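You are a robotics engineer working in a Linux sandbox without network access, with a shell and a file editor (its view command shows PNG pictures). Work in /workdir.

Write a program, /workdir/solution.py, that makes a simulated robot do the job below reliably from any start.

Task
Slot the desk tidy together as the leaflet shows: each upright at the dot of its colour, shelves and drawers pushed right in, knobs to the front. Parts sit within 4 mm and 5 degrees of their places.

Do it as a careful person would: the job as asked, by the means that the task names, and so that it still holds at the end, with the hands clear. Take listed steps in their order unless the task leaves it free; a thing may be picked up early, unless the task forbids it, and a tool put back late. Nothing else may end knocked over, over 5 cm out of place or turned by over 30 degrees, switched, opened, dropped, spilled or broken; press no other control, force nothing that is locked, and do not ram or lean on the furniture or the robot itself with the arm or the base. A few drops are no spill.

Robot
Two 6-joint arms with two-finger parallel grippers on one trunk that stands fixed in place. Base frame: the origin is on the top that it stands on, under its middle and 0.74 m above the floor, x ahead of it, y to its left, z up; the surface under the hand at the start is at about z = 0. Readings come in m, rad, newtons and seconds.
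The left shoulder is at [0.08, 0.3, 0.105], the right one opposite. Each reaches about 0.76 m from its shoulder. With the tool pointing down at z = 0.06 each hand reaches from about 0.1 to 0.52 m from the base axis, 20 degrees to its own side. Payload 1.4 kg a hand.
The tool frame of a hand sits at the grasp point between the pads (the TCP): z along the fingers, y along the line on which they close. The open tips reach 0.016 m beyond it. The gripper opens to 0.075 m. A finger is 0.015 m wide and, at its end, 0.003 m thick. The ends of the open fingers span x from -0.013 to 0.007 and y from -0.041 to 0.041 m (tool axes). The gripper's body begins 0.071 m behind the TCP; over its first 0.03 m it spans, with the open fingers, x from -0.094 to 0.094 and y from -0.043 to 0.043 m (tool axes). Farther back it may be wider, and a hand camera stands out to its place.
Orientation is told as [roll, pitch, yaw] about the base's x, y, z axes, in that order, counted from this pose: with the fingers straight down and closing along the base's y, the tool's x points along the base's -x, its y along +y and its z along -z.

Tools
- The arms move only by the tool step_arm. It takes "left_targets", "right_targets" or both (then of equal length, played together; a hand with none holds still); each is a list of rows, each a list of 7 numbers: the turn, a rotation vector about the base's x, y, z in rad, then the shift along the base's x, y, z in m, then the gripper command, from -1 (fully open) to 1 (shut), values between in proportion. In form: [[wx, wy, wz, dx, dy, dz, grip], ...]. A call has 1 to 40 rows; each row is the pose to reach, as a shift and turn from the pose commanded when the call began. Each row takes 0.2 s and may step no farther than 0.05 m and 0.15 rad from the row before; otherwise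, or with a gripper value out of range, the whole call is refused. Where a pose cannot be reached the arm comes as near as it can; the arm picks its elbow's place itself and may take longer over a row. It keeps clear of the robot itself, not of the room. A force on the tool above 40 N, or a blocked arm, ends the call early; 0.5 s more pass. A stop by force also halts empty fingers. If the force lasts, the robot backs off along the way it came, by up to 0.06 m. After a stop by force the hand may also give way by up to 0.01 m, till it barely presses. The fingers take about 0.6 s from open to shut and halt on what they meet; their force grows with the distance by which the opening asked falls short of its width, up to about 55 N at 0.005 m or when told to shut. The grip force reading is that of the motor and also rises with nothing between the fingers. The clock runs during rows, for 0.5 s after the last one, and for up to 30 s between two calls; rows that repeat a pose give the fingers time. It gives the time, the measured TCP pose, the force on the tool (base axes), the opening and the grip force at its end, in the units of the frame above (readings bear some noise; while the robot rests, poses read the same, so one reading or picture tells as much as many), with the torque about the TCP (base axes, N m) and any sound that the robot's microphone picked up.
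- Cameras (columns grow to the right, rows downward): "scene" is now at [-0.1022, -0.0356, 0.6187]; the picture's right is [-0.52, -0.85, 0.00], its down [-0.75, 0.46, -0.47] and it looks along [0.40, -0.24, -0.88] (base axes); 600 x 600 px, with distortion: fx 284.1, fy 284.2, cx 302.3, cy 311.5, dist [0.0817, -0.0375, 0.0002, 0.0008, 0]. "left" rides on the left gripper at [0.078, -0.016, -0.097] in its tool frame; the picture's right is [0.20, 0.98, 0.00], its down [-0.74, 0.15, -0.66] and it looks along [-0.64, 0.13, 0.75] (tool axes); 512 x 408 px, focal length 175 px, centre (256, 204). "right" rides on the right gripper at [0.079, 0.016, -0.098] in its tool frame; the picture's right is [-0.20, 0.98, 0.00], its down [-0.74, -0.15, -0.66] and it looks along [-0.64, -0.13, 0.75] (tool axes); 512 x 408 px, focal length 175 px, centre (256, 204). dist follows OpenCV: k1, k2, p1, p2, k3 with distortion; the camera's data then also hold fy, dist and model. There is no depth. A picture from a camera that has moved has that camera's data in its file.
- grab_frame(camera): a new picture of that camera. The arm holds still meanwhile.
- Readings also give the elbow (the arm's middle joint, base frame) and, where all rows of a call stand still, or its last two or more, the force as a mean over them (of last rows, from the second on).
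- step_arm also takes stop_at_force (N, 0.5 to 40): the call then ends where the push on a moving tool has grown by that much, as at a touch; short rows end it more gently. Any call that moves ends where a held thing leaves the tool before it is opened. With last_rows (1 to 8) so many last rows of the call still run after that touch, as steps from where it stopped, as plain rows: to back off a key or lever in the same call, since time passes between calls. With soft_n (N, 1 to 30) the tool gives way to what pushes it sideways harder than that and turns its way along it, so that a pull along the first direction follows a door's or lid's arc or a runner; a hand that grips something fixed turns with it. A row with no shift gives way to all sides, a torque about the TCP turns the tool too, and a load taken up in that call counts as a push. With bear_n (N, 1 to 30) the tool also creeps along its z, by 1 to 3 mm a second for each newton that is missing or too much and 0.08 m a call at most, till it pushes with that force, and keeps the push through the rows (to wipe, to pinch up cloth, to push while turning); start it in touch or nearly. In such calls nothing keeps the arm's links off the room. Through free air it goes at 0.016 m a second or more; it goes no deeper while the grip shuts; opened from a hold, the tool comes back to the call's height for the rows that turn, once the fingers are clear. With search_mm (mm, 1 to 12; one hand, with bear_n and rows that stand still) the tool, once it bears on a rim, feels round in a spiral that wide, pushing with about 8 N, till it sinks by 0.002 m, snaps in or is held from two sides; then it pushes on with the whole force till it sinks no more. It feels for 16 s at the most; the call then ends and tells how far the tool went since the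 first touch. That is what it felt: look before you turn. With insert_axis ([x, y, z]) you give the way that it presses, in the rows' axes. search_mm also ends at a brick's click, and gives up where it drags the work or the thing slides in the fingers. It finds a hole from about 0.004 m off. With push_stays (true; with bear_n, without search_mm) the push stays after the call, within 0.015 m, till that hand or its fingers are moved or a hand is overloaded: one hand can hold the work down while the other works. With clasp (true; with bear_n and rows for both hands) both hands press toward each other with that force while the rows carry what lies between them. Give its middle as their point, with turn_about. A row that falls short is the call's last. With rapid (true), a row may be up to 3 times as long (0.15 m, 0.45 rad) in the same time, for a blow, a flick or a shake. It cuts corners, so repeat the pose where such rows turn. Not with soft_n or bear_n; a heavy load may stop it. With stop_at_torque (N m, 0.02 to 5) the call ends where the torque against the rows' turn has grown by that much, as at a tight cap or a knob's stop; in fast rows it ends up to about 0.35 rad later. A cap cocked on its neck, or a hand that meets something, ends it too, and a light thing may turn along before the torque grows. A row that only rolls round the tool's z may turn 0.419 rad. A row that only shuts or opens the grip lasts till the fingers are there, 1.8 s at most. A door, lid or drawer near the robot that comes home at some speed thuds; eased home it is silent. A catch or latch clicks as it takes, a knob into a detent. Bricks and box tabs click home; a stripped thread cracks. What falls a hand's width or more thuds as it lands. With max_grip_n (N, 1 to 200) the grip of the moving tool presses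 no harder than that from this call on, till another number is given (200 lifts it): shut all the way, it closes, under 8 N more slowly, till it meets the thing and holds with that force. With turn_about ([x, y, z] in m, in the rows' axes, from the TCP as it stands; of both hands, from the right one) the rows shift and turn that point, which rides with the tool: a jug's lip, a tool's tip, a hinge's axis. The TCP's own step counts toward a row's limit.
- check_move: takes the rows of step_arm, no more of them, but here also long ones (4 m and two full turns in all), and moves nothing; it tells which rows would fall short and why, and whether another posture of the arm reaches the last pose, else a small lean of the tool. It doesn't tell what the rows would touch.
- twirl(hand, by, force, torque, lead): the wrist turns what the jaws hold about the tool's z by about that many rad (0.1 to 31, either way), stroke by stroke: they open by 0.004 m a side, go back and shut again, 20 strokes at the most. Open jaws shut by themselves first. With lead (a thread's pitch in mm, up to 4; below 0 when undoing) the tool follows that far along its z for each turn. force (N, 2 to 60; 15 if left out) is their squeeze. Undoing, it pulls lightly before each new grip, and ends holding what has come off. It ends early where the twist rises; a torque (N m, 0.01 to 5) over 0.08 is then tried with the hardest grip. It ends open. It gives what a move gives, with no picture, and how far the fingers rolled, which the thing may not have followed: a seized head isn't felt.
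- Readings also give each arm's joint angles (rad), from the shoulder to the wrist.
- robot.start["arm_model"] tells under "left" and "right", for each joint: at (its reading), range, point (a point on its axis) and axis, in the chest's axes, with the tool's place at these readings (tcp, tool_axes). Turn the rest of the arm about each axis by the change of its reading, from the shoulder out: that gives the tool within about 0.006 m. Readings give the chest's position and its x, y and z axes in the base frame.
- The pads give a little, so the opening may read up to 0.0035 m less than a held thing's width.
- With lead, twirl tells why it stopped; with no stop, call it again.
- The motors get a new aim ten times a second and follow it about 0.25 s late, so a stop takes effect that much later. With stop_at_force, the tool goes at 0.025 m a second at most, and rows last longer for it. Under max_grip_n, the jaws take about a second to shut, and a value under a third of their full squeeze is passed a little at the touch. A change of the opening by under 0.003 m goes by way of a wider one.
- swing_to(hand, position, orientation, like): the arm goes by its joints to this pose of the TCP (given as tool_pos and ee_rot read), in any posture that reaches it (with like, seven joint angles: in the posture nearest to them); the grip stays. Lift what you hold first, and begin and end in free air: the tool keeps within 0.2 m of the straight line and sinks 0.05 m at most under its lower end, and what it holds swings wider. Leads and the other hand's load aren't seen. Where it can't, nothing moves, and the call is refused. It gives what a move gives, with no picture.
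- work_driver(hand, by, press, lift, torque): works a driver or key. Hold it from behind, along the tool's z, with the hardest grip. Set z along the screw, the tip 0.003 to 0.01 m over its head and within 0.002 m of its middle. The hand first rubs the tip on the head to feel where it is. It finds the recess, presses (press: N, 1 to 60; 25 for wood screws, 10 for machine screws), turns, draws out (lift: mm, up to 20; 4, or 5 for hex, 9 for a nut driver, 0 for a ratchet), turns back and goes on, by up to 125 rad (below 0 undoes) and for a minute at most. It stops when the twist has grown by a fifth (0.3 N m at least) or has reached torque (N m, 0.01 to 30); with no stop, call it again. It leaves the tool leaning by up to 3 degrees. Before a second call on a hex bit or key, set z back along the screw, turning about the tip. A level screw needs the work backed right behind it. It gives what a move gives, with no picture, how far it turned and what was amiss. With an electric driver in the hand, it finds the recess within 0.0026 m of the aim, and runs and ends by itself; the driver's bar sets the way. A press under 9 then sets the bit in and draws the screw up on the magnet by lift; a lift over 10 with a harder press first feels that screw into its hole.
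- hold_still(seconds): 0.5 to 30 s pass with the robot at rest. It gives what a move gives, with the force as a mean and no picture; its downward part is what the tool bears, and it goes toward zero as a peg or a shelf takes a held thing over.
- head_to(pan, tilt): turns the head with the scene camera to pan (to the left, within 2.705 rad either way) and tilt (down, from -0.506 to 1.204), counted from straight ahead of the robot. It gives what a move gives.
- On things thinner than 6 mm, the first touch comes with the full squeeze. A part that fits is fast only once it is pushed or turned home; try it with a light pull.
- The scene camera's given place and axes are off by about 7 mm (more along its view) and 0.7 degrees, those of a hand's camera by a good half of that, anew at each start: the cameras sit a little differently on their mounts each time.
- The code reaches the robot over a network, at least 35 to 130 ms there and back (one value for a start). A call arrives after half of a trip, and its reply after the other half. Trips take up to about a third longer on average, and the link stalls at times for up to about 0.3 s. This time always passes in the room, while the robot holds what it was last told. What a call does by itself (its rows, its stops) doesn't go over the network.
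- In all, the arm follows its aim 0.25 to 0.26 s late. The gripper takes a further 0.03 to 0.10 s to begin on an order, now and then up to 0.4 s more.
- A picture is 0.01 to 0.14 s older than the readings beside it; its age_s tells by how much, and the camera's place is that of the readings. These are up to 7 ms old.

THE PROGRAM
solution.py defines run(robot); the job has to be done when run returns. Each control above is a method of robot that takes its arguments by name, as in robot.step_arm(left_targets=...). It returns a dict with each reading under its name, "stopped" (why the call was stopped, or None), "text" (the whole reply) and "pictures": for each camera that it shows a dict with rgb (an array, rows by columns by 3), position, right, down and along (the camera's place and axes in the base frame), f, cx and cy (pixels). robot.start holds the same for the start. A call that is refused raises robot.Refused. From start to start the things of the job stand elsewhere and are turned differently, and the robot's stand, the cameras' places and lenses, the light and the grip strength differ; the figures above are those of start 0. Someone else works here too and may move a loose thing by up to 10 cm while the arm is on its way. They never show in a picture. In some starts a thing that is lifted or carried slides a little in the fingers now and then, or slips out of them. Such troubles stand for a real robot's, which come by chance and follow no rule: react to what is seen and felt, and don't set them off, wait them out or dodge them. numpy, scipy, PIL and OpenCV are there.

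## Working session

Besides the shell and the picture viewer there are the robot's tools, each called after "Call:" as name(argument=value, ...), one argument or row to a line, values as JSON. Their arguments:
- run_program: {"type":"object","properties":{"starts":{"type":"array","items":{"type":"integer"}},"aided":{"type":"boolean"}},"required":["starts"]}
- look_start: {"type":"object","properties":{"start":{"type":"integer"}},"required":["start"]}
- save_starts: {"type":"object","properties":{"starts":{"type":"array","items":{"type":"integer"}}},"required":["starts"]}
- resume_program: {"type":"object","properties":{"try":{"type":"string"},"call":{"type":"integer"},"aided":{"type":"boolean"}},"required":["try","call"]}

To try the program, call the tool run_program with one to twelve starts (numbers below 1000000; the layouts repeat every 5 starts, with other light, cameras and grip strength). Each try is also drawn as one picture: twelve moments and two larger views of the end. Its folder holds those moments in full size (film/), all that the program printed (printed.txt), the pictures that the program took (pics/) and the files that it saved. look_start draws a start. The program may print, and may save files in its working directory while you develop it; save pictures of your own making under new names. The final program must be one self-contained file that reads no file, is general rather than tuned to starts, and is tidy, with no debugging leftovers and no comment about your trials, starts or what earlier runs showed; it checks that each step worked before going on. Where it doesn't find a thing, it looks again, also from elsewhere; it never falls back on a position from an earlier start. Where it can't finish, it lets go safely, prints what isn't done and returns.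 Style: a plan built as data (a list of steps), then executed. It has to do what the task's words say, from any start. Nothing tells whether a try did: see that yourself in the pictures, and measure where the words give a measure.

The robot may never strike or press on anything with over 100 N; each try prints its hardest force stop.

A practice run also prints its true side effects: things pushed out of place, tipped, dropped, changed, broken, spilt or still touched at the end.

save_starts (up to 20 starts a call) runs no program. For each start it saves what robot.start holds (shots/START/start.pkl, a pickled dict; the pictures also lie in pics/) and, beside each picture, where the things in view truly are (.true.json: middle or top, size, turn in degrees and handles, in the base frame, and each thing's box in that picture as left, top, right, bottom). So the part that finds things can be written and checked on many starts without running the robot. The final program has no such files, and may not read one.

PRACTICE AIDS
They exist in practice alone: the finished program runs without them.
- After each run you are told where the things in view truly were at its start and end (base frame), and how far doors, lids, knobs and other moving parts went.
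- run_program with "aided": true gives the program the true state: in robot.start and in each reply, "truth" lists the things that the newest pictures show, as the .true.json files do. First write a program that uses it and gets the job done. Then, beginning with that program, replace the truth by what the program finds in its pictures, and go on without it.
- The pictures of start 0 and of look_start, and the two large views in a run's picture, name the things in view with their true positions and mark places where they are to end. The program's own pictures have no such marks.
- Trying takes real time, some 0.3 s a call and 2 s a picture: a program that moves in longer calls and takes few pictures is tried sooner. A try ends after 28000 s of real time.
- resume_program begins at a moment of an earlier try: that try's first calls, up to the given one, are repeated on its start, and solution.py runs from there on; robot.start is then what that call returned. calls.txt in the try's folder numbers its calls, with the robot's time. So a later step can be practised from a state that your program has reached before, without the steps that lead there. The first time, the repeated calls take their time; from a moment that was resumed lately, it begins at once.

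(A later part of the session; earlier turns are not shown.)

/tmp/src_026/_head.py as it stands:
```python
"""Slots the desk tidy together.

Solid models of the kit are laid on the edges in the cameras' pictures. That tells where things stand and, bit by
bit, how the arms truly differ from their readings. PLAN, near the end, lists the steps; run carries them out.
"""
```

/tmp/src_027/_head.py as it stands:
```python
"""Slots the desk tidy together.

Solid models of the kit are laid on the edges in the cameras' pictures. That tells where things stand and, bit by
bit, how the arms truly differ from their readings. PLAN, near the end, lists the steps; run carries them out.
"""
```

```bash
cd /workdir; sed -n 2500,2880p /tmp/final_try.py
```

```text
        self.turn_signs = np.array([corner[1], -corner[0], -corner[0] * corner[1]]) * DEG
        self.corner = at(*np.multiply(self.kind.half, corner))
        self.state = dict(u=-self.kind.inset[0], v=offset * corner[1] - self.kind.inset[1], w=-self.kind.run_up,
                          skew=self.kind.tilt[1], tilt=self.kind.tilt[0], yaw=0, push_u=0, push_v=0, push_w=0)

    @property
    def mouth(self):
        return self.bench.base.pose @ self.step.mouth @ self.corner

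    @property
    def measured(self):
        twist = pose_twist(inverse(self.mouth) @ self.hold.part.pose @ self.kind.end @ self.corner)
        return np.r_[twist[:3] * self.signs / MM, twist[3:] / self.turn_signs]

    @property
    def depth(self):
        return self.step.depth_of(inverse(self.bench.base.pose) @ self.hold.part.pose)

    def is_astray(self, slack=0):
        """Whether the leading corner is so far aside that it cannot be in the slot."""
        u, v, w = self.measured[:3]
        return abs(u) > 4.5 + slack or (abs(v) > 6.5 + slack and w > 9)

    def tool(self, values):
        pose = twist_pose(np.r_[values[:3] * self.signs * MM, values[3:6] * self.turn_signs])
        return self.mouth @ pose @ inverse(self.hold.part.seat @ self.kind.end @ self.corner)

    def values(self, **changes):
        return np.array(list({**self.state, **changes}.values()), float)

    def look(self, play):
        """Finds the base and the held part in a new picture; tells whether the base showed."""
        view = self.bench.sight(self.hold.arm, self.bench.base, play)
        check_grip(self.hold)
        if view:
            refit_held(self.bench, self.hold, view)
        return bool(view)

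    def approach(self):
        """Brings the part near its slot, following the base if that has been moved."""
        for _ in range(3):
            expected = self.bench.base.pose
            near = self.values(v=self.state["v"] + self.kind.stand_off, w=self.state["w"] - 12)
            self.bench.reach(self.hold.arm, self.tool(near))
            if not self.look(1):
                break
            if apart(expected, self.bench.base.pose) < 0.03:
                return
        raise Trouble("the base is not under the hand")

    def hover(self):
        arm, lead = self.hold.arm, self.hold.part.seat @ self.kind.end @ self.corner
        for back in (4, 0):
            pose = arm.link.eased(self.tool(self.values(w=self.state["w"] - back)), -0.03)
            if arm.settle(pose, lead[:3, 3], (1 + back / 2) * MM) > BLOCKED:
                raise Blocked(f"the {arm.hand} arm does not get to the slot")
            if not self.look(1):
                raise Trouble("the base does not show under the hand")
        arm.settle(self.tool(self.values()), lead[:3, 3])

    def anchor(self, axes):
        """Takes the corner's place along some axes to be where it is."""
        self.state.update({axis: value for axis, value in zip("uvw", self.measured) if axis in axes})

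    def go(self, rows, at_corner=True, wiggle=(0, 0, 0, 0, 0, 0), **changes):
        """Goes to a changed state in some rows, pushing at the corner or at the middle of the end."""
        path = np.linspace(self.values(), self.values(**changes), rows + 1)
        path[:, :6] += np.sin(np.outer(np.linspace(0, 2 * np.pi, rows + 1), (1, 2, 1, 1, 2, 1))) * wiggle
        self.state.update(changes)
        point = self.hold.part.seat @ self.kind.end @ (self.corner if at_corner else np.eye(4))
        self.hold.arm.press([self.tool(values) for values in path], point[:3, 3],
                            (path[:, 6:] * self.signs) @ self.mouth[:3, :3].T)

    def lifting(self, push_u, push_v):
        """By how many newtons a sideways push at the corner takes it off the mouth, the joints being soft."""
        arm, point = self.hold.arm, (self.hold.part.seat @ self.kind.end @ self.corner)[:3, 3]
        levers = (self.mouth[:3, :3] * self.signs).T @ arm.link.levers(arm.joints, point)
        giving = levers / STIFFNESS @ levers[2]
        return max(-giving[:2] @ (push_u, push_v) / giving[2], 0)

    def straddle(self):
        """Shakes a notched part down over what it has to straddle; tells whether it went."""
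        self.go(2, w=-self.kind.straddle - 2)
        for _ in range(2):
            self.go(12, wiggle=(0, 2, 0, 0, 0, 0), w=self.state["w"] + 4)
        self.go(4, w=-2)
        return self.measured[2] > -5.5

    def catch(self):
        """Slides the leading corner over the mouth until it meets the slot's side; tells whether it sank in."""
        kind = self.kind
        if kind.backing:
            self.go(4, v=self.state["v"] - kind.backing)
        if kind.straddle and not self.straddle():
            return False
        self.go(2 + int(-self.state["w"] / 2), w=kind.touch[0])
        self.go(2, push_w=kind.touch[1])
        for _ in range(2):
            if (short := kind.touch[0] - self.measured[2]) > 3:
                self.go(3, w=self.state["w"] + short - 1.5)
        self.go(8, u=0.5, v=0 if kind.weigh else self.state["v"], push_u=1.5, push_v=kind.weigh,
                push_w=kind.touch[1] + self.lifting(1.5, kind.weigh) * (kind.touch[1] > 0))
        if self.is_astray(4.5 if kind.straddle else 2):
            return False
        self.anchor("uvw" if kind.weigh else "uw")
        self.go(6, tilt=1.5, w=self.state["w"] + 4, push_u=0.5, push_v=kind.weigh / 2, push_w=kind.force)
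        for _ in range(2):
            if self.measured[2] < 6:
                self.anchor("w")
                self.go(8, wiggle=(0, not kind.tilt[1], 0, 0, 0.5, kind.wiggle), w=self.state["w"] + 4)
        return self.measured[2] > 2.5

    def sweep(self):
        """Takes the far corner off the rim and lets the leading one slide to the slot's end."""
        self.anchor("uvw")
        self.go(3, w=max(self.state["w"] - 2.5, 3), skew=self.kind.tilt[1], push_u=0.3, push_w=0)
        self.go(8, wiggle=(0, 0, 0, 0, 0, self.kind.wiggle / 2), v=max(self.state["v"], 0) + 1, push_v=1.0)

    def work_in(self):
        """Pushes the part on as deep as it is to be held, rocking it where it sticks."""
        kind, goal, stalls = self.kind, self.hold.depth, 0
        while stalls < 3:
            before = self.depth
            self.anchor("uvw")
            w = min(self.state["w"] + max(3.5, 0.3 * self.state["w"]), goal + 2)
            skew = kind.tilt[1] * np.interp(w, (4.5, 8, 14), (1, 0.55, 0))
            rock = np.array((0, 0.5 * (skew == 0), 0, 0.3, 0.4, kind.wiggle)) * (0.7 + 0.5 * stalls)
            self.go(8, False, rock, w=w, skew=skew, tilt=0, push_u=0, push_v=0.8 * (skew > 0),
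                    push_w=kind.force * (1 + 0.5 * stalls))
            if self.depth > goal - 1 or self.is_astray(1.5):
                return
            stalls = stalls + 1 if self.depth < before + 1 else 0

    def enter(self):
        """Tells whether the part went in, and shows in its slot deep enough to be let go."""
        if not self.catch():
            return False
        for _ in range(2):
            if self.kind.tilt[1] and not self.kind.weigh and self.depth < 10:
                self.sweep()
            self.work_in()
            self.look(3)
            if self.is_astray() or self.measured[2] < 2.5:
                break
            if self.depth > self.kind.least_hold - 3.5:
                return True
        return False

    def back_out(self):
        arm, way = self.hold.arm, max(self.measured[2], 0) + self.kind.run_up + 4
        arm.relax()
        arm.glide(arm.link.eased(shift(*self.mouth[:3, 2] * -way * MM) @ arm.pose, -0.03), 0.003)
        self.bench.doubt.widen(self.bench.base, (2, 2, 0.7))


def tuck_in(bench, step):
    """Brings the held part to its slot and in, trying other corners as needed, and lets it go."""
    kind, hold = step.kind, bench.hold
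    seats = np.array([step.seat(-kind.run_up - 4, corner) for corner in kind.corners])
    rooms = hand_room(hold.arm, bench.base.pose @ seats @ inverse(hold.part.seat))
    corners = [corner for corner, room in zip(kind.corners, rooms) if room > -0.02]
    tucks = [Tuck(bench, step, *choice) for choice in zip(cycle(corners or kind.corners), kind.offsets)]
    tucks[0].approach()
    while tucks:
        tuck = tucks.pop(0)
        try:
            tuck.hover()
            if tuck.enter():
                break
        except Blocked:
            tucks, hold.depth = [], 0
        except Trouble:
            check_grip(hold)
        tuck.back_out()
    else:
        hold.arm.shun(hold.arm.link.joints(bench.base.pose @ step.seat(0) @ hold.grip.pose))
        raise Trouble(f"the {hold.part.name} does not go in")
    bench.fitted[step] = hold.part
    release(bench, bench.base, step.seat(min(tuck.depth, kind.depth)))


def depth_in_picture(bench, view, step):
    """The share that is found of those edges of a fitted part that tell its depth, and the depth that suits best."""
    kind, part, base, found = step.kind, bench.fitted[step], bench.base.pose, [(0.0, 0.0)]
    others = [thing.body for thing in bench.known() if thing is not part]
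    onward = shift(*(inverse(view.pose) @ base @ step.mouth)[:3, 2] * MM)
    for start in np.arange(kind.depth, kind.least_hold - 14, -5):
        pose = base @ step.seat(start)
        twists = freedom(pose @ kind.end, (0.5, 0.5, 2), (0.8, 0.8, 0.4))
        fit = Fit(view, [(part.shape, pose)], twists, others, 4, ShadedOutline)
        if fit.count:
            telling = fit.outline.weight * np.minimum(np.abs(fit.outline.travel(onward)) / 0.35, 1)
            depth = step.depth_of(inverse(base) @ fit.motion @ pose)
            likelihood = np.interp(abs(depth - step.depth_of(part.seat)), (3, 5, 10, 16), (0.04, 0, 0, -0.1))
            found.append((fit.match @ telling / (telling.sum() + 2) + likelihood, depth))
    return max(found)


def measure_depth(bench, step, first_view):
    """Looks from the front how deep a fitted part sits, from several places if need be."""
    kind, part = step.kind, bench.fitted[step]
    front = bench.viewpoints(apply(part.pose, np.multiply(kind.push_at, MM)), 0, heading(bench.base.pose) + np.pi / 2,
                             15 if kind.slides_level else 40)
    for arm, pose in islice(cycle(islice(front, 3)), first_view, first_view + 3):
        bench.reach(arm, pose)
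        view = bench.sight(arm, bench.base)
        quality, depth = depth_in_picture(bench, view, step) if view else (0, 0)
        if quality > 0.33:
            part.seat = step.seat(min(depth, kind.depth))
            return depth
    raise Trouble(f"the {part.name} does not show in the tidy")


def push_on(bench, step, goal, force):
    """Pushes a fitted part toward a depth in short stretches, with shaking fingertips; gives the depth they reach."""
    kind, part, base = step.kind, bench.fitted[step], bench.base
    start = step.depth_of(part.seat)
    arm, tool = next(fingertip_pushes(bench, step, part, start, SCANT), (None, None))
    if arm is None:
        raise Trouble(f"the fingers cannot get at the {part.name}")
    tips = inverse(kind.end) @ tool @ at(z=16)

    def reached():
        return (apply(inverse(base.pose @ step.mouth) @ arm.pose, 16 * MM * Z) - tips[:3, 3])[2] / MM

    arm.set_fingers(0)
    bench.reach(arm, base.pose @ step.seat(start - 12) @ tool)
    bench.sight(arm, base)
    arm.settle(base.pose @ step.seat(start - 5) @ tool, tolerance=1.3 * MM)
    mouth, phase, stalls = base.pose @ step.mouth, np.linspace(0, 2 * np.pi, 9), 0
    while stalls < 2 and (depth := reached()) < goal + 0.5:
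        shake = (0.6 + stalls) * np.c_[np.sin(2 * phase), np.sin(phase)]
        places = np.c_[shake, np.linspace(depth, min(depth + 9, goal), 9)]
        arm.press([mouth @ at(*place) @ tips @ at(z=-16) for place in places], 16 * MM * Z, [mouth[:3, 2] * force] * 9)
        stalls = stalls + 1 if reached() < depth + 2 else 0
    part.seat = step.seat(np.clip(reached(), start, kind.depth))
    bench.doubt.widen(base, (2, 2, 0.7))
    bench.sight(arm, base, 3)
    depth = reached()
    arm.relax()
    arm.glide(arm.link.eased(base.pose @ step.seat(depth - 20) @ tool), 0.005)
    return depth


def push_home(bench, step):
    """Makes sure that a fitted part is right in, pushing harder as needed.

    Each time that the fingertips get all the way, a picture that shows the part a little short counts for less.
    """
    kind, slack = step.kind, 1.8
    for turn_number, (beyond, force) in enumerate(((-0.5, 0.3), (1, 0.6), (2, 1), (3, 1.5), (4, 2))):
        if measure_depth(bench, step, turn_number) > kind.depth - slack:
            return
        if push_on(bench, step, kind.depth + beyond, force * kind.force) > kind.depth - 1.5:
            slack += 5
    raise Trouble(f"the {bench.fitted[step].name} does not go right in")


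def fit_part(bench, step):
    bench.glance()
    if step not in bench.fitted:
        if bench.hold is None or not bench.hold.depth:
            fetch(bench, step)
        tuck_in(bench, step)
    push_home(bench, step)
    bench.stand_back()


def check_slides(bench, step):
    """Sees that no shelf or drawer has crept out again."""
    for done in FITTINGS:
        if done.kind.slides_level:
            push_home(bench, done)


def right_board(bench, step):
    """Presses the back board's top to the uprights: it leans once the top shelf has been pushed against it."""
    kind, top_shelf = step.kind, [done for done in FITTINGS if done.kind is SHELF][-1]
    board = bench.fitted[step] = bench.things["back board"]
    for turn_number in range(3):
        board.seat = step.seat(kind.depth - 4)
        push_on(bench, step, kind.depth + turn_number, kind.force / 2)
        board.seat = step.home
        if measure_depth(bench, top_shelf, turn_number) < SHELF.depth + 2.7:
            return bench.stand_back()
    raise Trouble("the back board stays leaning")


# ---------------------------------------------------------------- the plan

def fitting(title, parts, kind, home):
    return Step(title, fit_part, parts, kind, home)


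FITTINGS = [
    fitting("stand the back board in the base", ("back board",), BOARD, at(y=BOARD_Y)),
    *[fitting(f"stand the {colour} upright at its dot", (colour + " upright",), UPRIGHT, at(x))
      for colour, x in SLOT_X.items()],
    fitting("slot the panda rail over the uprights", ("panda rail",), RAIL, at(0, RAIL_Y, 120)),
    fitting("slide the lemon panel down the middle", ("lemon panel",), PANEL, at(0, PANEL_Y, 20)),
    fitting("push in the left shelf", SHELVES, SHELF, at(-66.5, -3, SHELF_LEVELS[0] + 0.3)),
    fitting("push in the lower right shelf", SHELVES, SHELF, at(66.5, -3, SHELF_LEVELS[0] + 0.3)),
    fitting("push in the upper right shelf", SHELVES, SHELF, at(66.5, -3, SHELF_LEVELS[1] + 0.3)),
    fitting("push in the pink drawer", ("pink drawer",), DRAWER, at(-66.5, -3, 20)),
    fitting("push in the mint drawer", ("mint drawer",), DRAWER, at(66.5, -3, 20)),
    fitting("push in the purple drawer", ("purple drawer",), DRAWER, at(66.5, -3, SHELF_LEVELS[0] + 6.1)),
]

PLAN = [
    Step("find the parts", survey),
    Step("set the base down within reach", place_base),
    *FITTINGS,
    Step("check the shelves and drawers", check_slides),
    Step("press the back board upright", right_board, kind=BOARD_TOP, home=at(y=BOARD_Y)),
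]


# ---------------------------------------------------------------- carrying it out

def recover(bench, step):
    """After trouble: gets hands and things into a state from which a step can begin anew."""
    hold = bench.hold
    if hold and hold.is_firm and (hold.kind in (SHELF, DRAWER) or not hold.depth):
        put_away(bench)
    with suppress(Trouble):
        if bench.hold and not hold.is_firm:
            spot = hold.part.middle
            release(bench, *hold.origin)
            seek(bench, hold.part, spot)
        elif hold is None and step.action is place_base:
            for thing in bench.carried(Ground):
                seek(bench, thing)
            for root in bench.standing():
                bench.inspect(root)
        elif hold is None and step not in bench.fitted:
            for part in bench.loose(step.parts):
                seek(bench, part)
    bench.stand_back()
    if step is FITTINGS[0] and bench.hold is None and not bench.fitted:
        place_base(bench, step)


def attempt(bench, step):
    for tries_left in (3, 2, 1, 0):
        try:
            return step.action(bench, step)
        except Trouble as trouble:
            if not tries_left:
                raise
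            print(f"Trying again to {step.title}: {trouble}.")
            recover(bench, step)


def let_go(bench):
    """Puts away what a hand still holds, and takes both hands clear."""
    if bench.hold:
        put_away(bench)
    if bench.hold and not bench.hold.is_firm:
        with suppress(Trouble):
            release(bench, *bench.hold.origin)
    for arm in bench.arms:
        with suppress(Trouble):
            bench.park(arm)


def run(robot):
    bench = Bench(robot)
    for number, step in enumerate(PLAN):
        try:
            attempt(bench, step)
        except Trouble as trouble:
            let_go(bench)
            print(f"Stopped: {trouble}. Not done:", "; ".join(step.title for step in PLAN[number:]))
            return
    print("The desk tidy is together.")
```

```bash
cd /workdir; python3 dev/final.py; cp solution.py /tmp/solution_027.py; python3 -c "import ast;ast.parse(open('solution.py').read())"; cat dev/chk.py
```

```text
2875 lines; 0 longer than 120
"""paste the 'truly, at the end' lines on stdin: offsets of parts from their homes (mm, deg)"""
import sys,re,numpy as np
H={'red-dot upright':[(-96.5,-3,77)],'yellow-dot upright':[(-36.5,-3,77)],'green-dot upright':[(36.5,-3,77)],'blue-dot upright':[(96.5,-3,77)],'back board':[(0,45.3,65)],'panda rail':[(0,25,153.5)],'lemon panel':[(0,-39.3,57)],
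'small shelf board':[(-66.5,-3,60.5),(66.5,-3,60.5),(66.5,-3,105)],'pink mini drawer':[(-66.5,-9,37.5)],'green mini drawer':[(66.5,-9,37.5)],'purple mini drawer':[(66.5,-9,81.5)]}
for line in sys.stdin:
    T=[(m[1].strip(),np.array([float(x) for x in m[2].split(',')])*1000,float(m[3])) for m in re.finditer(r'[:;] ([a-z -]+) middle \[(.*?)\], turned (-?[\d.]+)',line)]
    if not T: continue
    b=[t for t in T if t[0]=='desk tidy base'][0]; U={t[0]:t[1] for t in T}; d=U['blue-dot upright']-U['red-dot upright']; a=np.arctan2(d[1],d[0]); R=np.array([[np.cos(a),np.sin(a),0],[-np.sin(a),np.cos(a),0],[0,0,1]])
    out=[]
    for n,p,w in T:
        if n in H:
            q=R@(p-b[1]*(1,1,0)); e=min((q-h for h in H[n]),key=np.linalg.norm); out.append((round(np.linalg.norm(e),1),n,e.round(1).tolist(),w-b[2]))
    print(len(out),sorted(out)[::-1][:3])
```

Call:
run_program(
  starts=[52,53,54,76,90,57,58,59,81,95,86,100],
)

```text
start 52: the program ran to its end; ended at 1888 s after 835 calls; force stops 0; side effects: none; picture: runs/027_start52/film.png
truly, at the start (base frame, m): desk tidy base middle [0.248, 0.089, 0.01], turned -84.0 degrees; red-dot upright middle [0.199, -0.124, 0.077], turned -88.0 degrees; yellow-dot upright middle [0.202, -0.2, 0.077], turned -88.0 degrees; green-dot upright middle [0.197, -0.086, 0.077], turned -88.0 degrees; blue-dot upright middle [0.2, -0.162, 0.077], turned -88.0 degrees; back board middle [0.452, 0.361, 0.065], turned -94.0 degrees; panda rail middle [0.416, 0.364, 0.039], turned -94.0 degrees; lemon panel middle [0.38, 0.366, 0.042], turned -94.0 degrees; small shelf board middle [0.232, 0.453, 0.017], turned -85.0 degrees; small shelf board middle [0.24, 0.366, 0.017], turned -85.0 degrees; small shelf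 board middle [0.248, 0.278, 0.017], turned -85.0 degrees; pink mini drawer middle [0.224, -0.276, 0.018], turned -92.0 degrees; green mini drawer middle [0.199, -0.367, 0.018], turned -89.0 degrees; purple mini drawer middle [0.362, -0.252, 0.018], turned -83.0 degrees; long board holder middle [0.416, 0.364, 0.01], turned -94.0 degrees; shelf rest middle [0.24, 0.366, 0.007], turned -85.0 degrees
truly, at the end (base frame, m): desk tidy base middle [0.389, 0.057, 0.01], turned -89.0 degrees; red-dot upright middle [0.385, 0.154, 0.077], turned -89.0 degrees; yellow-dot upright middle [0.386, 0.094, 0.077], turned -89.0 degrees; green-dot upright middle [0.386, 0.021, 0.077], turned -90.0 degrees; blue-dot upright middle [0.387, -0.039, 0.077], turned -89.0 degrees; back board middle [0.435, 0.058, 0.065], turned -89.0 degrees; panda rail middle [0.414, 0.057, 0.154], turned -89.0 degrees; lemon panel middle [0.349, 0.057, 0.057], turned -89.0 degrees; small shelf board middle [0.386, 0.124, 0.061], turned -89.0 degrees; small shelf board middle [0.387, -0.01, 0.106], turned -89.0 degrees; small shelf board middle [0.387, -0.009, 0.061], turned -89.0 degrees; pink mini drawer middle [0.381, 0.123, 0.038], turned -89.0 degrees; green mini drawer middle [0.381, -0.009, 0.038], turned -89.0 degrees; purple mini drawer middle [0.382, -0.009, 0.082], turned -89.0 degrees
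The desk tidy is together.

start 53: the program ran to its end; ended at 1639 s after 804 calls; force stops 0; side effects: none; picture: runs/027_start53/film.png
truly, at the start (base frame, m): desk tidy base middle [0.247, 0.114, 0.01], turned -91.0 degrees; red-dot upright middle [0.227, -0.102, 0.077], turned -73.0 degrees; yellow-dot upright middle [0.249, -0.175, 0.077], turned -73.0 degrees; green-dot upright middle [0.216, -0.065, 0.077], turned -73.0 degrees; blue-dot upright middle [0.238, -0.138, 0.077], turned -73.0 degrees; back board middle [0.457, 0.387, 0.065], turned -90.0 degrees; panda rail middle [0.421, 0.387, 0.039], turned -90.0 degrees; lemon panel middle [0.385, 0.387, 0.042], turned -90.0 degrees; small shelf board middle [0.203, 0.491, 0.017], turned -77.0 degrees; small shelf board middle [0.223, 0.405, 0.017], turned -77.0 degrees; small shelf board middle [0.244, 0.32, 0.017], turned -77.0 degrees; pink mini drawer middle [0.22, -0.269, 0.018], turned -87.0 degrees; green mini drawer middle [0.197, -0.368, 0.018], turned -118.0 degrees; purple mini drawer middle [0.405, -0.18, 0.018], turned -102.0 degrees; long board holder middle [0.421, 0.387, 0.01], turned -90.0 degrees; shelf rest middle [0.223, 0.405, 0.007], turned -77.0 degrees
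truly, at the end (base frame, m): desk tidy base middle [0.248, 0.152, 0.01], turned -6.0 degrees; red-dot upright middle [0.151, 0.159, 0.077], turned -6.0 degrees; yellow-dot upright middle [0.211, 0.153, 0.077], turned -6.0 degrees; green-dot upright middle [0.284, 0.146, 0.077], turned -6.0 degrees; blue-dot upright middle [0.344, 0.14, 0.077], turned -6.0 degrees; back board middle [0.253, 0.198, 0.065], turned -6.0 degrees; panda rail middle [0.25, 0.177, 0.154], turned -6.0 degrees; lemon panel middle [0.244, 0.113, 0.057], turned -6.0 degrees; small shelf board middle [0.182, 0.156, 0.061], turned -6.0 degrees; small shelf board middle [0.314, 0.143, 0.106], turned -6.0 degrees; pink mini drawer middle [0.181, 0.151, 0.038], turned -5.0 degrees; green mini drawer middle [0.313, 0.136, 0.038], turned -5.0 degrees; purple mini drawer middle [0.314, 0.135, 0.082], turned -6.0 degrees
The desk tidy is together.

start 54: the program ran to its end; ended at 1807 s after 816 calls; force stops 0; side effects: none; picture: runs/027_start54/film.png
truly, at the start (base frame, m): desk tidy base middle [0.259, 0.105, 0.01], turned -112.0 degrees; red-dot upright middle [0.136, -0.113, 0.077], turned -68.0 degrees; yellow-dot upright middle [0.164, -0.184, 0.077], turned -68.0 degrees; green-dot upright middle [0.122, -0.078, 0.077], turned -68.0 degrees; blue-dot upright middle [0.15, -0.148, 0.077], turned -68.0 degrees; back board middle [0.42, 0.413, 0.065], turned -75.0 degrees; panda rail middle [0.386, 0.404, 0.039], turned -75.0 degrees; lemon panel middle [0.351, 0.395, 0.042], turned -75.0 degrees; small shelf board middle [0.209, 0.471, 0.017], turned -101.0 degrees; small shelf board middle [0.192, 0.385, 0.017], turned -101.0 degrees; small shelf board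 middle [0.175, 0.298, 0.017], turned -101.0 degrees; pink mini drawer middle [0.237, -0.275, 0.018], turned -94.0 degrees; green mini drawer middle [0.254, -0.379, 0.018], turned -55.0 degrees; purple mini drawer middle [0.48, -0.176, 0.018], turned -73.0 degrees; long board holder middle [0.386, 0.404, 0.01], turned -75.0 degrees; desk tidy leaflet middle [0.61, 0.181, 0.133], turned -86.0 degrees
truly, at the end (base frame, m): desk tidy base middle [0.364, -0.03, 0.01], turned -87.0 degrees; red-dot upright middle [0.356, 0.067, 0.077], turned -87.0 degrees; yellow-dot upright middle [0.359, 0.007, 0.077], turned -87.0 degrees; green-dot upright middle [0.363, -0.066, 0.077], turned -87.0 degrees; blue-dot upright middle [0.366, -0.127, 0.077], turned -87.0 degrees; back board middle [0.41, -0.027, 0.065], turned -87.0 degrees; panda rail middle [0.389, -0.029, 0.154], turned -87.0 degrees; lemon panel middle [0.324, -0.031, 0.057], turned -87.0 degrees; small shelf board middle [0.358, 0.037, 0.061], turned -87.0 degrees; small shelf board middle [0.364, -0.097, 0.106], turned -87.0 degrees; pink mini drawer middle [0.353, 0.037, 0.038], turned -87.0 degrees; green mini drawer middle [0.358, -0.097, 0.038], turned -87.0 degrees; purple mini drawer middle [0.357, -0.098, 0.082], turned -87.0 degrees
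The desk tidy is together.

start 76: the program ran to its end; ended at 1667 s after 866 calls; force stops 0; side effects: none; picture: runs/027_start76/film.png
truly, at the start (base frame, m): desk tidy base middle [0.297, 0.102, 0.01], turned -74.0 degrees; red-dot upright middle [0.307, -0.114, 0.077], turned -65.0 degrees; yellow-dot upright middle [0.34, -0.183, 0.077], turned -65.0 degrees; green-dot upright middle [0.292, -0.08, 0.077], turned -65.0 degrees; blue-dot upright middle [0.323, -0.149, 0.077], turned -65.0 degrees; back board middle [0.423, 0.403, 0.065], turned -89.0 degrees; panda rail middle [0.387, 0.402, 0.039], turned -89.0 degrees; lemon panel middle [0.351, 0.402, 0.042], turned -89.0 degrees; small shelf board middle [0.163, 0.462, 0.017], turned -69.0 degrees; small shelf board middle [0.194, 0.38, 0.017], turned -69.0 degrees; small shelf board middle [0.225, 0.297, 0.017], turned -69.0 degrees; pink mini drawer middle [0.205, -0.274, 0.018], turned -92.0 degrees; green mini drawer middle [0.276, -0.393, 0.018], turned -54.0 degrees; purple mini drawer middle [0.416, -0.303, 0.018], turned -103.0 degrees; long board holder middle [0.387, 0.402, 0.01], turned -89.0 degrees; short board holder middle [0.318, -0.13, 0.01], turned -65.0 degrees
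truly, at the end (base frame, m): desk tidy base middle [0.316, 0.146, 0.01], turned -6.0 degrees; red-dot upright middle [0.219, 0.153, 0.077], turned -6.0 degrees; yellow-dot upright middle [0.279, 0.147, 0.077], turned -6.0 degrees; green-dot upright middle [0.352, 0.139, 0.077], turned -6.0 degrees; blue-dot upright middle [0.412, 0.133, 0.077], turned -6.0 degrees; back board middle [0.321, 0.191, 0.065], turned -6.0 degrees; panda rail middle [0.318, 0.171, 0.154], turned -6.0 degrees; lemon panel middle [0.311, 0.106, 0.057], turned -6.0 degrees; small shelf board middle [0.249, 0.15, 0.061], turned -6.0 degrees; small shelf board middle [0.381, 0.136, 0.106], turned -6.0 degrees; pink mini drawer middle [0.248, 0.144, 0.038], turned -6.0 degrees; green mini drawer middle [0.381, 0.13, 0.038], turned -6.0 degrees; purple mini drawer middle [0.381, 0.13, 0.082], turned -6.0 degrees
The desk tidy is together.

start 90: the program ran to its end; ended at 2143 s after 1054 calls; force stops 0; side effects: none; picture: runs/027_start90/film.png
truly, at the start (base frame, m): desk tidy base middle [0.257, -0.309, 0.01], turned -95.0 degrees; red-dot upright middle [0.324, -0.508, 0.077], turned -90.0 degrees; yellow-dot upright middle [0.324, -0.584, 0.077], turned -90.0 degrees; green-dot upright middle [0.324, -0.47, 0.077], turned -90.0 degrees; blue-dot upright middle [0.324, -0.546, 0.077], turned -90.0 degrees; back board middle [0.456, -0.064, 0.065], turned -93.0 degrees; panda rail middle [0.42, -0.063, 0.039], turned -93.0 degrees; lemon panel middle [0.384, -0.061, 0.042], turned -93.0 degrees; small shelf board middle [0.134, 0.071, 0.017], turned -65.0 degrees; small shelf board middle [0.171, -0.009, 0.017], turned -65.0 degrees; small shelf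 board middle [0.209, -0.088, 0.017], turned -65.0 degrees; pink mini drawer middle [0.18, -0.607, 0.018], turned -117.0 degrees; green mini drawer middle [0.194, -0.76, 0.018], turned -120.0 degrees; purple mini drawer middle [0.452, -0.693, 0.018], turned -85.0 degrees; short board holder middle [0.327, -0.527, 0.01], turned -90.0 degrees; long board holder middle [0.42, -0.063, 0.01], turned -93.0 degrees
truly, at the end (base frame, m): desk tidy base middle [0.339, 0.246, 0.01], turned -15.0 degrees; red-dot upright middle [0.245, 0.269, 0.077], turned -15.0 degrees; yellow-dot upright middle [0.303, 0.253, 0.077], turned -15.0 degrees; green-dot upright middle [0.373, 0.234, 0.077], turned -15.0 degrees; blue-dot upright middle [0.431, 0.218, 0.077], turned -15.0 degrees; back board middle [0.351, 0.29, 0.065], turned -15.0 degrees; panda rail middle [0.345, 0.27, 0.154], turned -15.0 degrees; lemon panel middle [0.328, 0.208, 0.057], turned -15.0 degrees; small shelf board middle [0.402, 0.226, 0.106], turned -15.0 degrees; small shelf board middle [0.403, 0.226, 0.061], turned -15.0 degrees; small shelf board middle [0.274, 0.261, 0.061], turned -15.0 degrees; pink mini drawer middle [0.272, 0.256, 0.038], turned -15.0 degrees; green mini drawer middle [0.401, 0.221, 0.038], turned -15.0 degrees; purple mini drawer middle [0.401, 0.221, 0.082], turned -15.0 degrees
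Trying again to push in the upper right shelf: the shelf 1 does not go in.
The desk tidy is together.

start 57: the program ran to its end; ended at 1556 s after 757 calls; force stops 0; side effects: none; picture: runs/027_start57/film.png
truly, at the start (base frame, m): desk tidy base middle [0.248, 0.089, 0.01], turned -84.0 degrees; red-dot upright middle [0.199, -0.124, 0.077], turned -88.0 degrees; yellow-dot upright middle [0.202, -0.2, 0.077], turned -88.0 degrees; green-dot upright middle [0.197, -0.086, 0.077], turned -88.0 degrees; blue-dot upright middle [0.2, -0.162, 0.077], turned -88.0 degrees; back board middle [0.452, 0.361, 0.065], turned -94.0 degrees; panda rail middle [0.416, 0.364, 0.039], turned -94.0 degrees; lemon panel middle [0.38, 0.366, 0.042], turned -94.0 degrees; small shelf board middle [0.232, 0.453, 0.017], turned -85.0 degrees; small shelf board middle [0.24, 0.366, 0.017], turned -85.0 degrees; small shelf board middle [0.248, 0.278, 0.017], turned -85.0 degrees; pink mini drawer middle [0.224, -0.276, 0.018], turned -92.0 degrees; green mini drawer middle [0.199, -0.367, 0.018], turned -89.0 degrees; purple mini drawer middle [0.362, -0.252, 0.018], turned -83.0 degrees; long board holder middle [0.416, 0.364, 0.01], turned -94.0 degrees; shelf rest middle [0.24, 0.366, 0.007], turned -85.0 degrees
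truly, at the end (base frame, m): desk tidy base middle [0.369, 0.09, 0.01], turned -88.0 degrees; red-dot upright middle [0.363, 0.186, 0.077], turned -88.0 degrees; yellow-dot upright middle [0.365, 0.126, 0.077], turned -88.0 degrees; green-dot upright middle [0.367, 0.053, 0.077], turned -88.0 degrees; blue-dot upright middle [0.369, -0.007, 0.077], turned -88.0 degrees; back board middle [0.415, 0.091, 0.065], turned -88.0 degrees; panda rail middle [0.394, 0.09, 0.154], turned -88.0 degrees; lemon panel middle [0.329, 0.088, 0.057], turned -88.0 degrees; small shelf board middle [0.364, 0.156, 0.061], turned -88.0 degrees; small shelf board middle [0.369, 0.023, 0.106], turned -88.0 degrees; small shelf board middle [0.369, 0.023, 0.061], turned -88.0 degrees; pink mini drawer middle [0.358, 0.155, 0.038], turned -87.0 degrees; green mini drawer middle [0.361, 0.023, 0.038], turned -88.0 degrees; purple mini drawer middle [0.359, 0.023, 0.082], turned -89.0 degrees
The desk tidy is together.

start 58: the program ran to its end; ended at 1620 s after 790 calls; force stops 0; side effects: none; picture: runs/027_start58/film.png
truly, at the start (base frame, m): desk tidy base middle [0.247, 0.114, 0.01], turned -91.0 degrees; red-dot upright middle [0.227, -0.102, 0.077], turned -73.0 degrees; yellow-dot upright middle [0.249, -0.175, 0.077], turned -73.0 degrees; green-dot upright middle [0.216, -0.065, 0.077], turned -73.0 degrees; blue-dot upright middle [0.238, -0.138, 0.077], turned -73.0 degrees; back board middle [0.457, 0.387, 0.065], turned -90.0 degrees; panda rail middle [0.421, 0.387, 0.039], turned -90.0 degrees; lemon panel middle [0.385, 0.387, 0.042], turned -90.0 degrees; small shelf board middle [0.203, 0.491, 0.017], turned -77.0 degrees;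 small shelf board middle [0.223, 0.405, 0.017], turned -77.0 degrees; small shelf board middle [0.244, 0.32, 0.017], turned -77.0 degrees; pink mini drawer middle [0.22, -0.269, 0.018], turned -87.0 degrees; green mini drawer middle [0.197, -0.368, 0.018], turned -118.0 degrees; purple mini drawer middle [0.405, -0.18, 0.018], turned -102.0 degrees; long board holder middle [0.421, 0.387, 0.01], turned -90.0 degrees; shelf rest middle [0.223, 0.405, 0.007], turned -77.0 degrees
truly, at the end (base frame, m): desk tidy base middle [0.266, 0.158, 0.01], turned -14.0 degrees; red-dot upright middle [0.172, 0.178, 0.077], turned -13.0 degrees; yellow-dot upright middle [0.23, 0.164, 0.077], turned -13.0 degrees; green-dot upright middle [0.301, 0.147, 0.077], turned -13.0 degrees; blue-dot upright middle [0.36, 0.133, 0.077], turned -13.0 degrees; back board middle [0.277, 0.202, 0.065], turned -13.0 degrees; panda rail middle [0.272, 0.182, 0.154], turned -13.0 degrees; lemon panel middle [0.257, 0.119, 0.057], turned -14.0 degrees; small shelf board middle [0.33, 0.14, 0.106], turned -14.0 degrees; small shelf board middle [0.201, 0.171, 0.061], turned -13.0 degrees; pink mini drawer middle [0.2, 0.166, 0.038], turned -13.0 degrees; green mini drawer middle [0.329, 0.135, 0.038], turned -13.0 degrees; purple mini drawer middle [0.33, 0.135, 0.082], turned -13.0 degrees
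The desk tidy is together.

start 59: the program ran to its end; ended at 1839 s after 833 calls; force stops 0; side effects: none; picture: runs/027_start59/film.png
truly, at the start (base frame, m): desk tidy base middle [0.259, 0.105, 0.01], turned -112.0 degrees; red-dot upright middle [0.136, -0.113, 0.077], turned -68.0 degrees; yellow-dot upright middle [0.164, -0.184, 0.077], turned -68.0 degrees; green-dot upright middle [0.122, -0.078, 0.077], turned -68.0 degrees; blue-dot upright middle [0.15, -0.148, 0.077], turned -68.0 degrees; back board middle [0.42, 0.413, 0.065], turned -75.0 degrees; panda rail middle [0.386, 0.404, 0.039], turned -75.0 degrees; lemon panel middle [0.351, 0.395, 0.042], turned -75.0 degrees; small shelf board middle [0.209, 0.471, 0.017], turned -101.0 degrees; small shelf board middle [0.192, 0.385, 0.017], turned -101.0 degrees; small shelf board middle [0.175, 0.298, 0.017], turned -101.0 degrees; pink mini drawer middle [0.237, -0.275, 0.018], turned -94.0 degrees; green mini drawer middle [0.254, -0.379, 0.018], turned -55.0 degrees; purple mini drawer middle [0.48, -0.176, 0.018], turned -73.0 degrees; long board holder middle [0.386, 0.404, 0.01], turned -75.0 degrees; desk tidy leaflet middle [0.61, 0.181, 0.133], turned -86.0 degrees
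truly, at the end (base frame, m): desk tidy base middle [0.373, -0.031, 0.01], turned -88.0 degrees; red-dot upright middle [0.367, 0.065, 0.077], turned -88.0 degrees; yellow-dot upright middle [0.369, 0.005, 0.077], turned -88.0 degrees; green-dot upright middle [0.371, -0.068, 0.077], turned -88.0 degrees; blue-dot upright middle [0.373, -0.128, 0.077], turned -88.0 degrees; back board middle [0.418, -0.029, 0.065], turned -88.0 degrees; panda rail middle [0.398, -0.03, 0.154], turned -88.0 degrees; lemon panel middle [0.333, -0.032, 0.057], turned -88.0 degrees; small shelf board middle [0.368, 0.035, 0.061], turned -88.0 degrees; small shelf board middle [0.372, -0.098, 0.061], turned -88.0 degrees; small shelf board middle [0.372, -0.098, 0.106], turned -88.0 degrees; pink mini drawer middle [0.362, 0.035, 0.038], turned -88.0 degrees; green mini drawer middle [0.367, -0.098, 0.038], turned -88.0 degrees; purple mini drawer middle [0.366, -0.099, 0.082], turned -87.0 degrees
The desk tidy is together.

start 81: the program ran to its end; ended at 1798 s after 880 calls; force stops 0; side effects: none; picture: runs/027_start81/film.png
truly, at the start (base frame, m): desk tidy base middle [0.297, 0.102, 0.01], turned -74.0 degrees; red-dot upright middle [0.307, -0.114, 0.077], turned -65.0 degrees; yellow-dot upright middle [0.34, -0.183, 0.077], turned -65.0 degrees; green-dot upright middle [0.292, -0.08, 0.077], turned -65.0 degrees; blue-dot upright middle [0.323, -0.149, 0.077], turned -65.0 degrees; back board middle [0.42, 0.401, 0.065], turned -90.0 degrees; panda rail middle [0.384, 0.402, 0.039], turned -90.0 degrees; lemon panel middle [0.348, 0.402, 0.042], turned -90.0 degrees; small shelf board middle [0.163, 0.462, 0.017], turned -69.0 degrees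; small shelf board middle [0.194, 0.38, 0.017], turned -69.0 degrees; small shelf board middle [0.225, 0.297, 0.017], turned -69.0 degrees; pink mini drawer middle [0.205, -0.274, 0.018], turned -92.0 degrees; green mini drawer middle [0.276, -0.393, 0.018], turned -54.0 degrees; purple mini drawer middle [0.416, -0.303, 0.018], turned -103.0 degrees; long board holder middle [0.384, 0.402, 0.01], turned -90.0 degrees; short board holder middle [0.318, -0.13, 0.01], turned -65.0 degrees
truly, at the end (base frame, m): desk tidy base middle [0.294, 0.148, 0.01], turned 1.0 degrees; red-dot upright middle [0.198, 0.143, 0.077], turned 1.0 degrees; yellow-dot upright middle [0.258, 0.144, 0.077], turned 1.0 degrees; green-dot upright middle [0.331, 0.146, 0.077], turned 1.0 degrees; blue-dot upright middle [0.391, 0.147, 0.077], turned 1.0 degrees; back board middle [0.294, 0.193, 0.065], turned 1.0 degrees; panda rail middle [0.294, 0.173, 0.154], turned 1.0 degrees; lemon panel middle [0.295, 0.108, 0.057], turned 1.0 degrees; small shelf board middle [0.228, 0.144, 0.061], turned 1.0 degrees; small shelf board middle [0.361, 0.146, 0.106], turned 1.0 degrees; pink mini drawer middle [0.228, 0.139, 0.038], turned 1.0 degrees; green mini drawer middle [0.361, 0.141, 0.038], turned 1.0 degrees; purple mini drawer middle [0.361, 0.14, 0.082], turned 2.0 degrees
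The desk tidy is together.

start 95: the program ran to its end; ended at 2181 s after 969 calls; force stops 0; side effects: none; picture: runs/027_start95/film.png
truly, at the start (base frame, m): desk tidy base middle [0.257, -0.309, 0.01], turned -95.0 degrees; red-dot upright middle [0.324, -0.507, 0.077], turned -90.0 degrees; yellow-dot upright middle [0.324, -0.583, 0.077], turned -90.0 degrees; green-dot upright middle [0.324, -0.468, 0.077], turned -90.0 degrees; blue-dot upright middle [0.324, -0.545, 0.077], turned -90.0 degrees; back board middle [0.456, -0.064, 0.065], turned -93.0 degrees; panda rail middle [0.42, -0.063, 0.039], turned -93.0 degrees; lemon panel middle [0.384, -0.061, 0.042], turned -93.0 degrees; small shelf board middle [0.134, 0.071, 0.017], turned -65.0 degrees; small shelf board middle [0.171, -0.009, 0.017], turned -65.0 degrees; small shelf board middle [0.209, -0.088, 0.017], turned -65.0 degrees; pink mini drawer middle [0.18, -0.607, 0.018], turned -117.0 degrees; green mini drawer middle [0.194, -0.76, 0.018], turned -120.0 degrees; purple mini drawer middle [0.452, -0.693, 0.018], turned -85.0 degrees; short board holder middle [0.327, -0.526, 0.01], turned -90.0 degrees; long board holder middle [0.42, -0.063, 0.01], turned -93.0 degrees
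truly, at the end (base frame, m): desk tidy base middle [0.321, -0.376, 0.01], turned -174.0 degrees; red-dot upright middle [0.417, -0.364, 0.077], turned -174.0 degrees; yellow-dot upright middle [0.357, -0.369, 0.077], turned -174.0 degrees; green-dot upright middle [0.285, -0.377, 0.077], turned -174.0 degrees; blue-dot upright middle [0.225, -0.383, 0.077], turned -174.0 degrees; back board middle [0.326, -0.422, 0.065], turned -174.0 degrees; panda rail middle [0.324, -0.401, 0.154], turned -174.0 degrees; lemon panel middle [0.317, -0.336, 0.057], turned -174.0 degrees; small shelf board middle [0.255, -0.381, 0.106], turned -174.0 degrees; small shelf board middle [0.255, -0.381, 0.061], turned -174.0 degrees; small shelf board middle [0.387, -0.367, 0.061], turned -174.0 degrees; pink mini drawer middle [0.386, -0.362, 0.038], turned -174.0 degrees; green mini drawer middle [0.254, -0.375, 0.038], turned -173.0 degrees; purple mini drawer middle [0.255, -0.373, 0.082], turned -174.0 degrees
solution.py:582: RuntimeWarning: Mean of empty slice.
  own, bare = (colour_votes(view.likeness_at(dots + moves[:, None], hidden), paints, around).mean(1)
  ret = um.true_divide(
Trying again to push in the lower right shelf: the left arm cannot reach there.
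The desk tidy is together.

start 86: the simulator could not run this start; take another

start 100: the program ran to its end; ended at 1983 s after 864 calls; force stops 0; side effects: none; picture: runs/027_start100/film.png
truly, at the start (base frame, m): desk tidy base middle [0.257, -0.309, 0.01], turned -95.0 degrees; red-dot upright middle [0.324, -0.508, 0.077], turned -90.0 degrees; yellow-dot upright middle [0.324, -0.584, 0.077], turned -90.0 degrees; green-dot upright middle [0.324, -0.469, 0.077], turned -90.0 degrees; blue-dot upright middle [0.324, -0.546, 0.077], turned -90.0 degrees; back board middle [0.456, -0.064, 0.065], turned -93.0 degrees; panda rail middle [0.42, -0.063, 0.039], turned -93.0 degrees; lemon panel middle [0.384, -0.061, 0.042], turned -93.0 degrees; small shelf board middle [0.134, 0.071, 0.017], turned -65.0 degrees; small shelf board middle [0.171, -0.009, 0.017], turned -65.0 degrees; small shelf board middle [0.209, -0.088, 0.017], turned -65.0 degrees; pink mini drawer middle [0.18, -0.607, 0.018], turned -117.0 degrees; green mini drawer middle [0.194, -0.76, 0.018], turned -120.0 degrees; purple mini drawer middle [0.452, -0.693, 0.018], turned -85.0 degrees; short board holder middle [0.327, -0.527, 0.01], turned -90.0 degrees; long board holder middle [0.42, -0.063, 0.01], turned -93.0 degrees
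truly, at the end (base frame, m): desk tidy base middle [0.328, 0.246, 0.01], turned 0.0 degrees; red-dot upright middle [0.231, 0.243, 0.077], turned 0.0 degrees; yellow-dot upright middle [0.291, 0.243, 0.077], turned 0.0 degrees; green-dot upright middle [0.364, 0.243, 0.077], turned 0.0 degrees; blue-dot upright middle [0.424, 0.243, 0.077], turned 0.0 degrees; back board middle [0.327, 0.293, 0.065], turned 0.0 degrees; panda rail middle [0.327, 0.271, 0.154], turned 0.0 degrees; lemon panel middle [0.327, 0.206, 0.057], turned 0.0 degrees; small shelf board middle [0.393, 0.247, 0.106], turned 0.0 degrees; small shelf board middle [0.261, 0.243, 0.061], turned 0.0 degrees; pink mini drawer middle [0.26, 0.238, 0.038], turned 0.0 degrees; green mini drawer middle [0.393, 0.234, 0.038], turned 0.0 degrees; purple mini drawer middle [0.393, 0.238, 0.082], turned -179.0 degrees
Trying again to check the shelves and drawers: the fingers cannot get at the shelf 2.
Trying again to check the shelves and drawers: the fingers cannot get at the shelf 2.
Trying again to check the shelves and drawers: the fingers cannot get at the shelf 2.
Stopped: the fingers cannot get at the shelf 2. Not done: check the shelves and drawers; press the back board upright
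```

View /workdir/runs/027_start100/film.png

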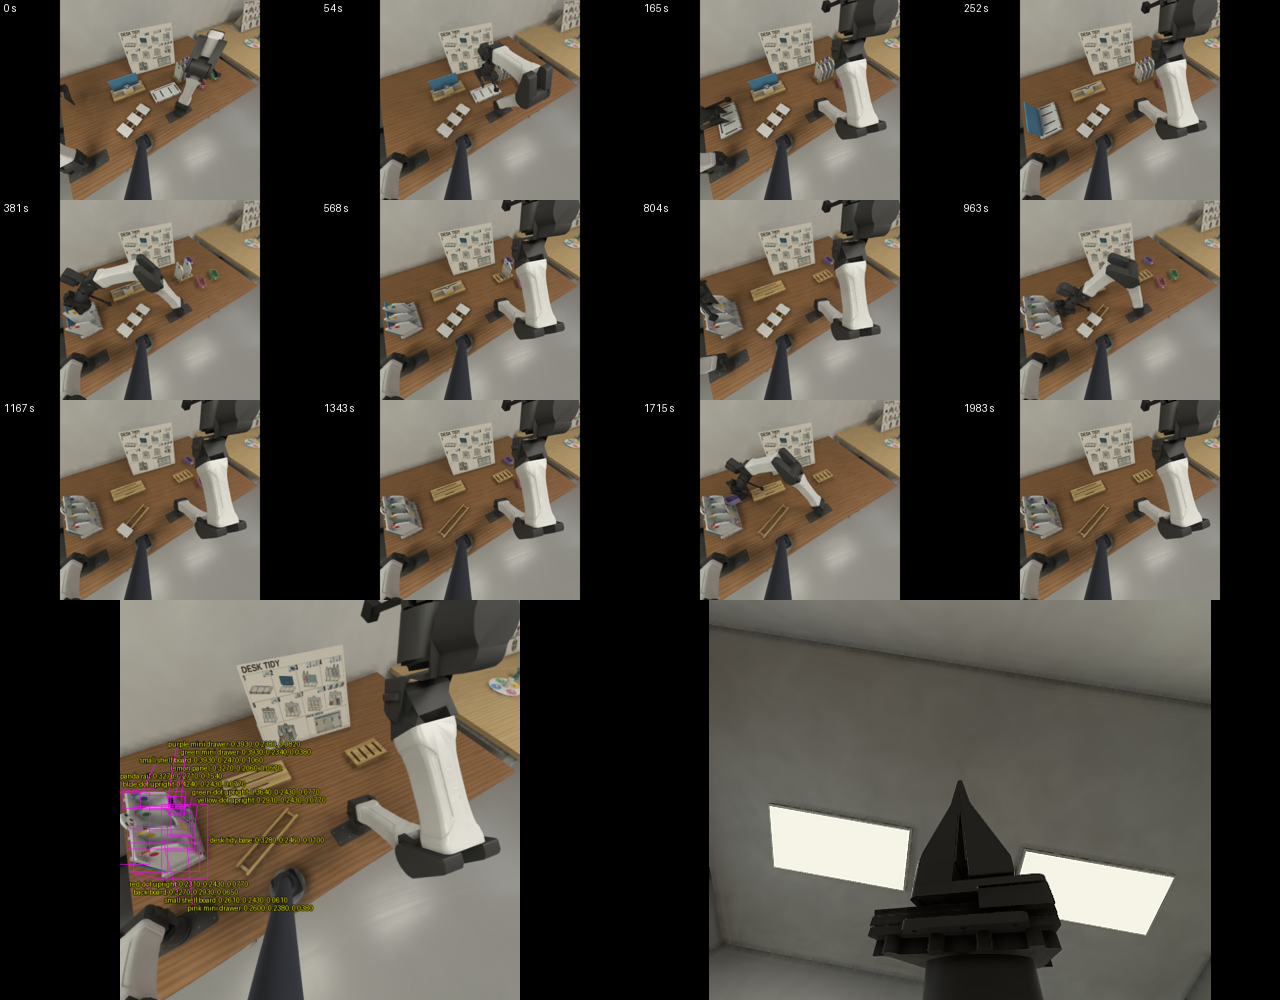

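```bash
cd /workdir; ls runs/027_start100 runs/027_start100/film; ls runs/027_start100/pics | wc -l; cat runs/027_start100/printed.txt; sed -n 1,5p runs/027_start100/calls.txt; tail -5 runs/027_start100/calls.txt
```

```text
runs/027_start100:
calls.txt
film
film.png
pics
printed.txt
solution.py

runs/027_start100/film:
00_0s.png
01_54s.png
02_165s.png
03_252s.png
04_381s.png
05_568s.png
06_804s.png
07_963s.png
08_1167s.png
09_1343s.png
10_1715s.png
11_1983s.png
356
Trying again to check the shelves and drawers: the fingers cannot get at the shelf 2.
Trying again to check the shelves and drawers: the fingers cannot get at the shelf 2.
Trying again to check the shelves and drawers: the fingers cannot get at the shelf 2.
Stopped: the fingers cannot get at the shelf 2. Not done: check the shelves and drawers; press the back board upright
1 2.2 s step_arm
2 3.6 s step_arm
3 5.9 s step_arm
4 7.5 s step_arm
5 14.2 s step_arm
860 1961.5 s step_arm
861 1962.9 s step_arm
862 1971.0 s step_arm
863 1971.1 s grab_frame
864 1983.4 s step_arm
```

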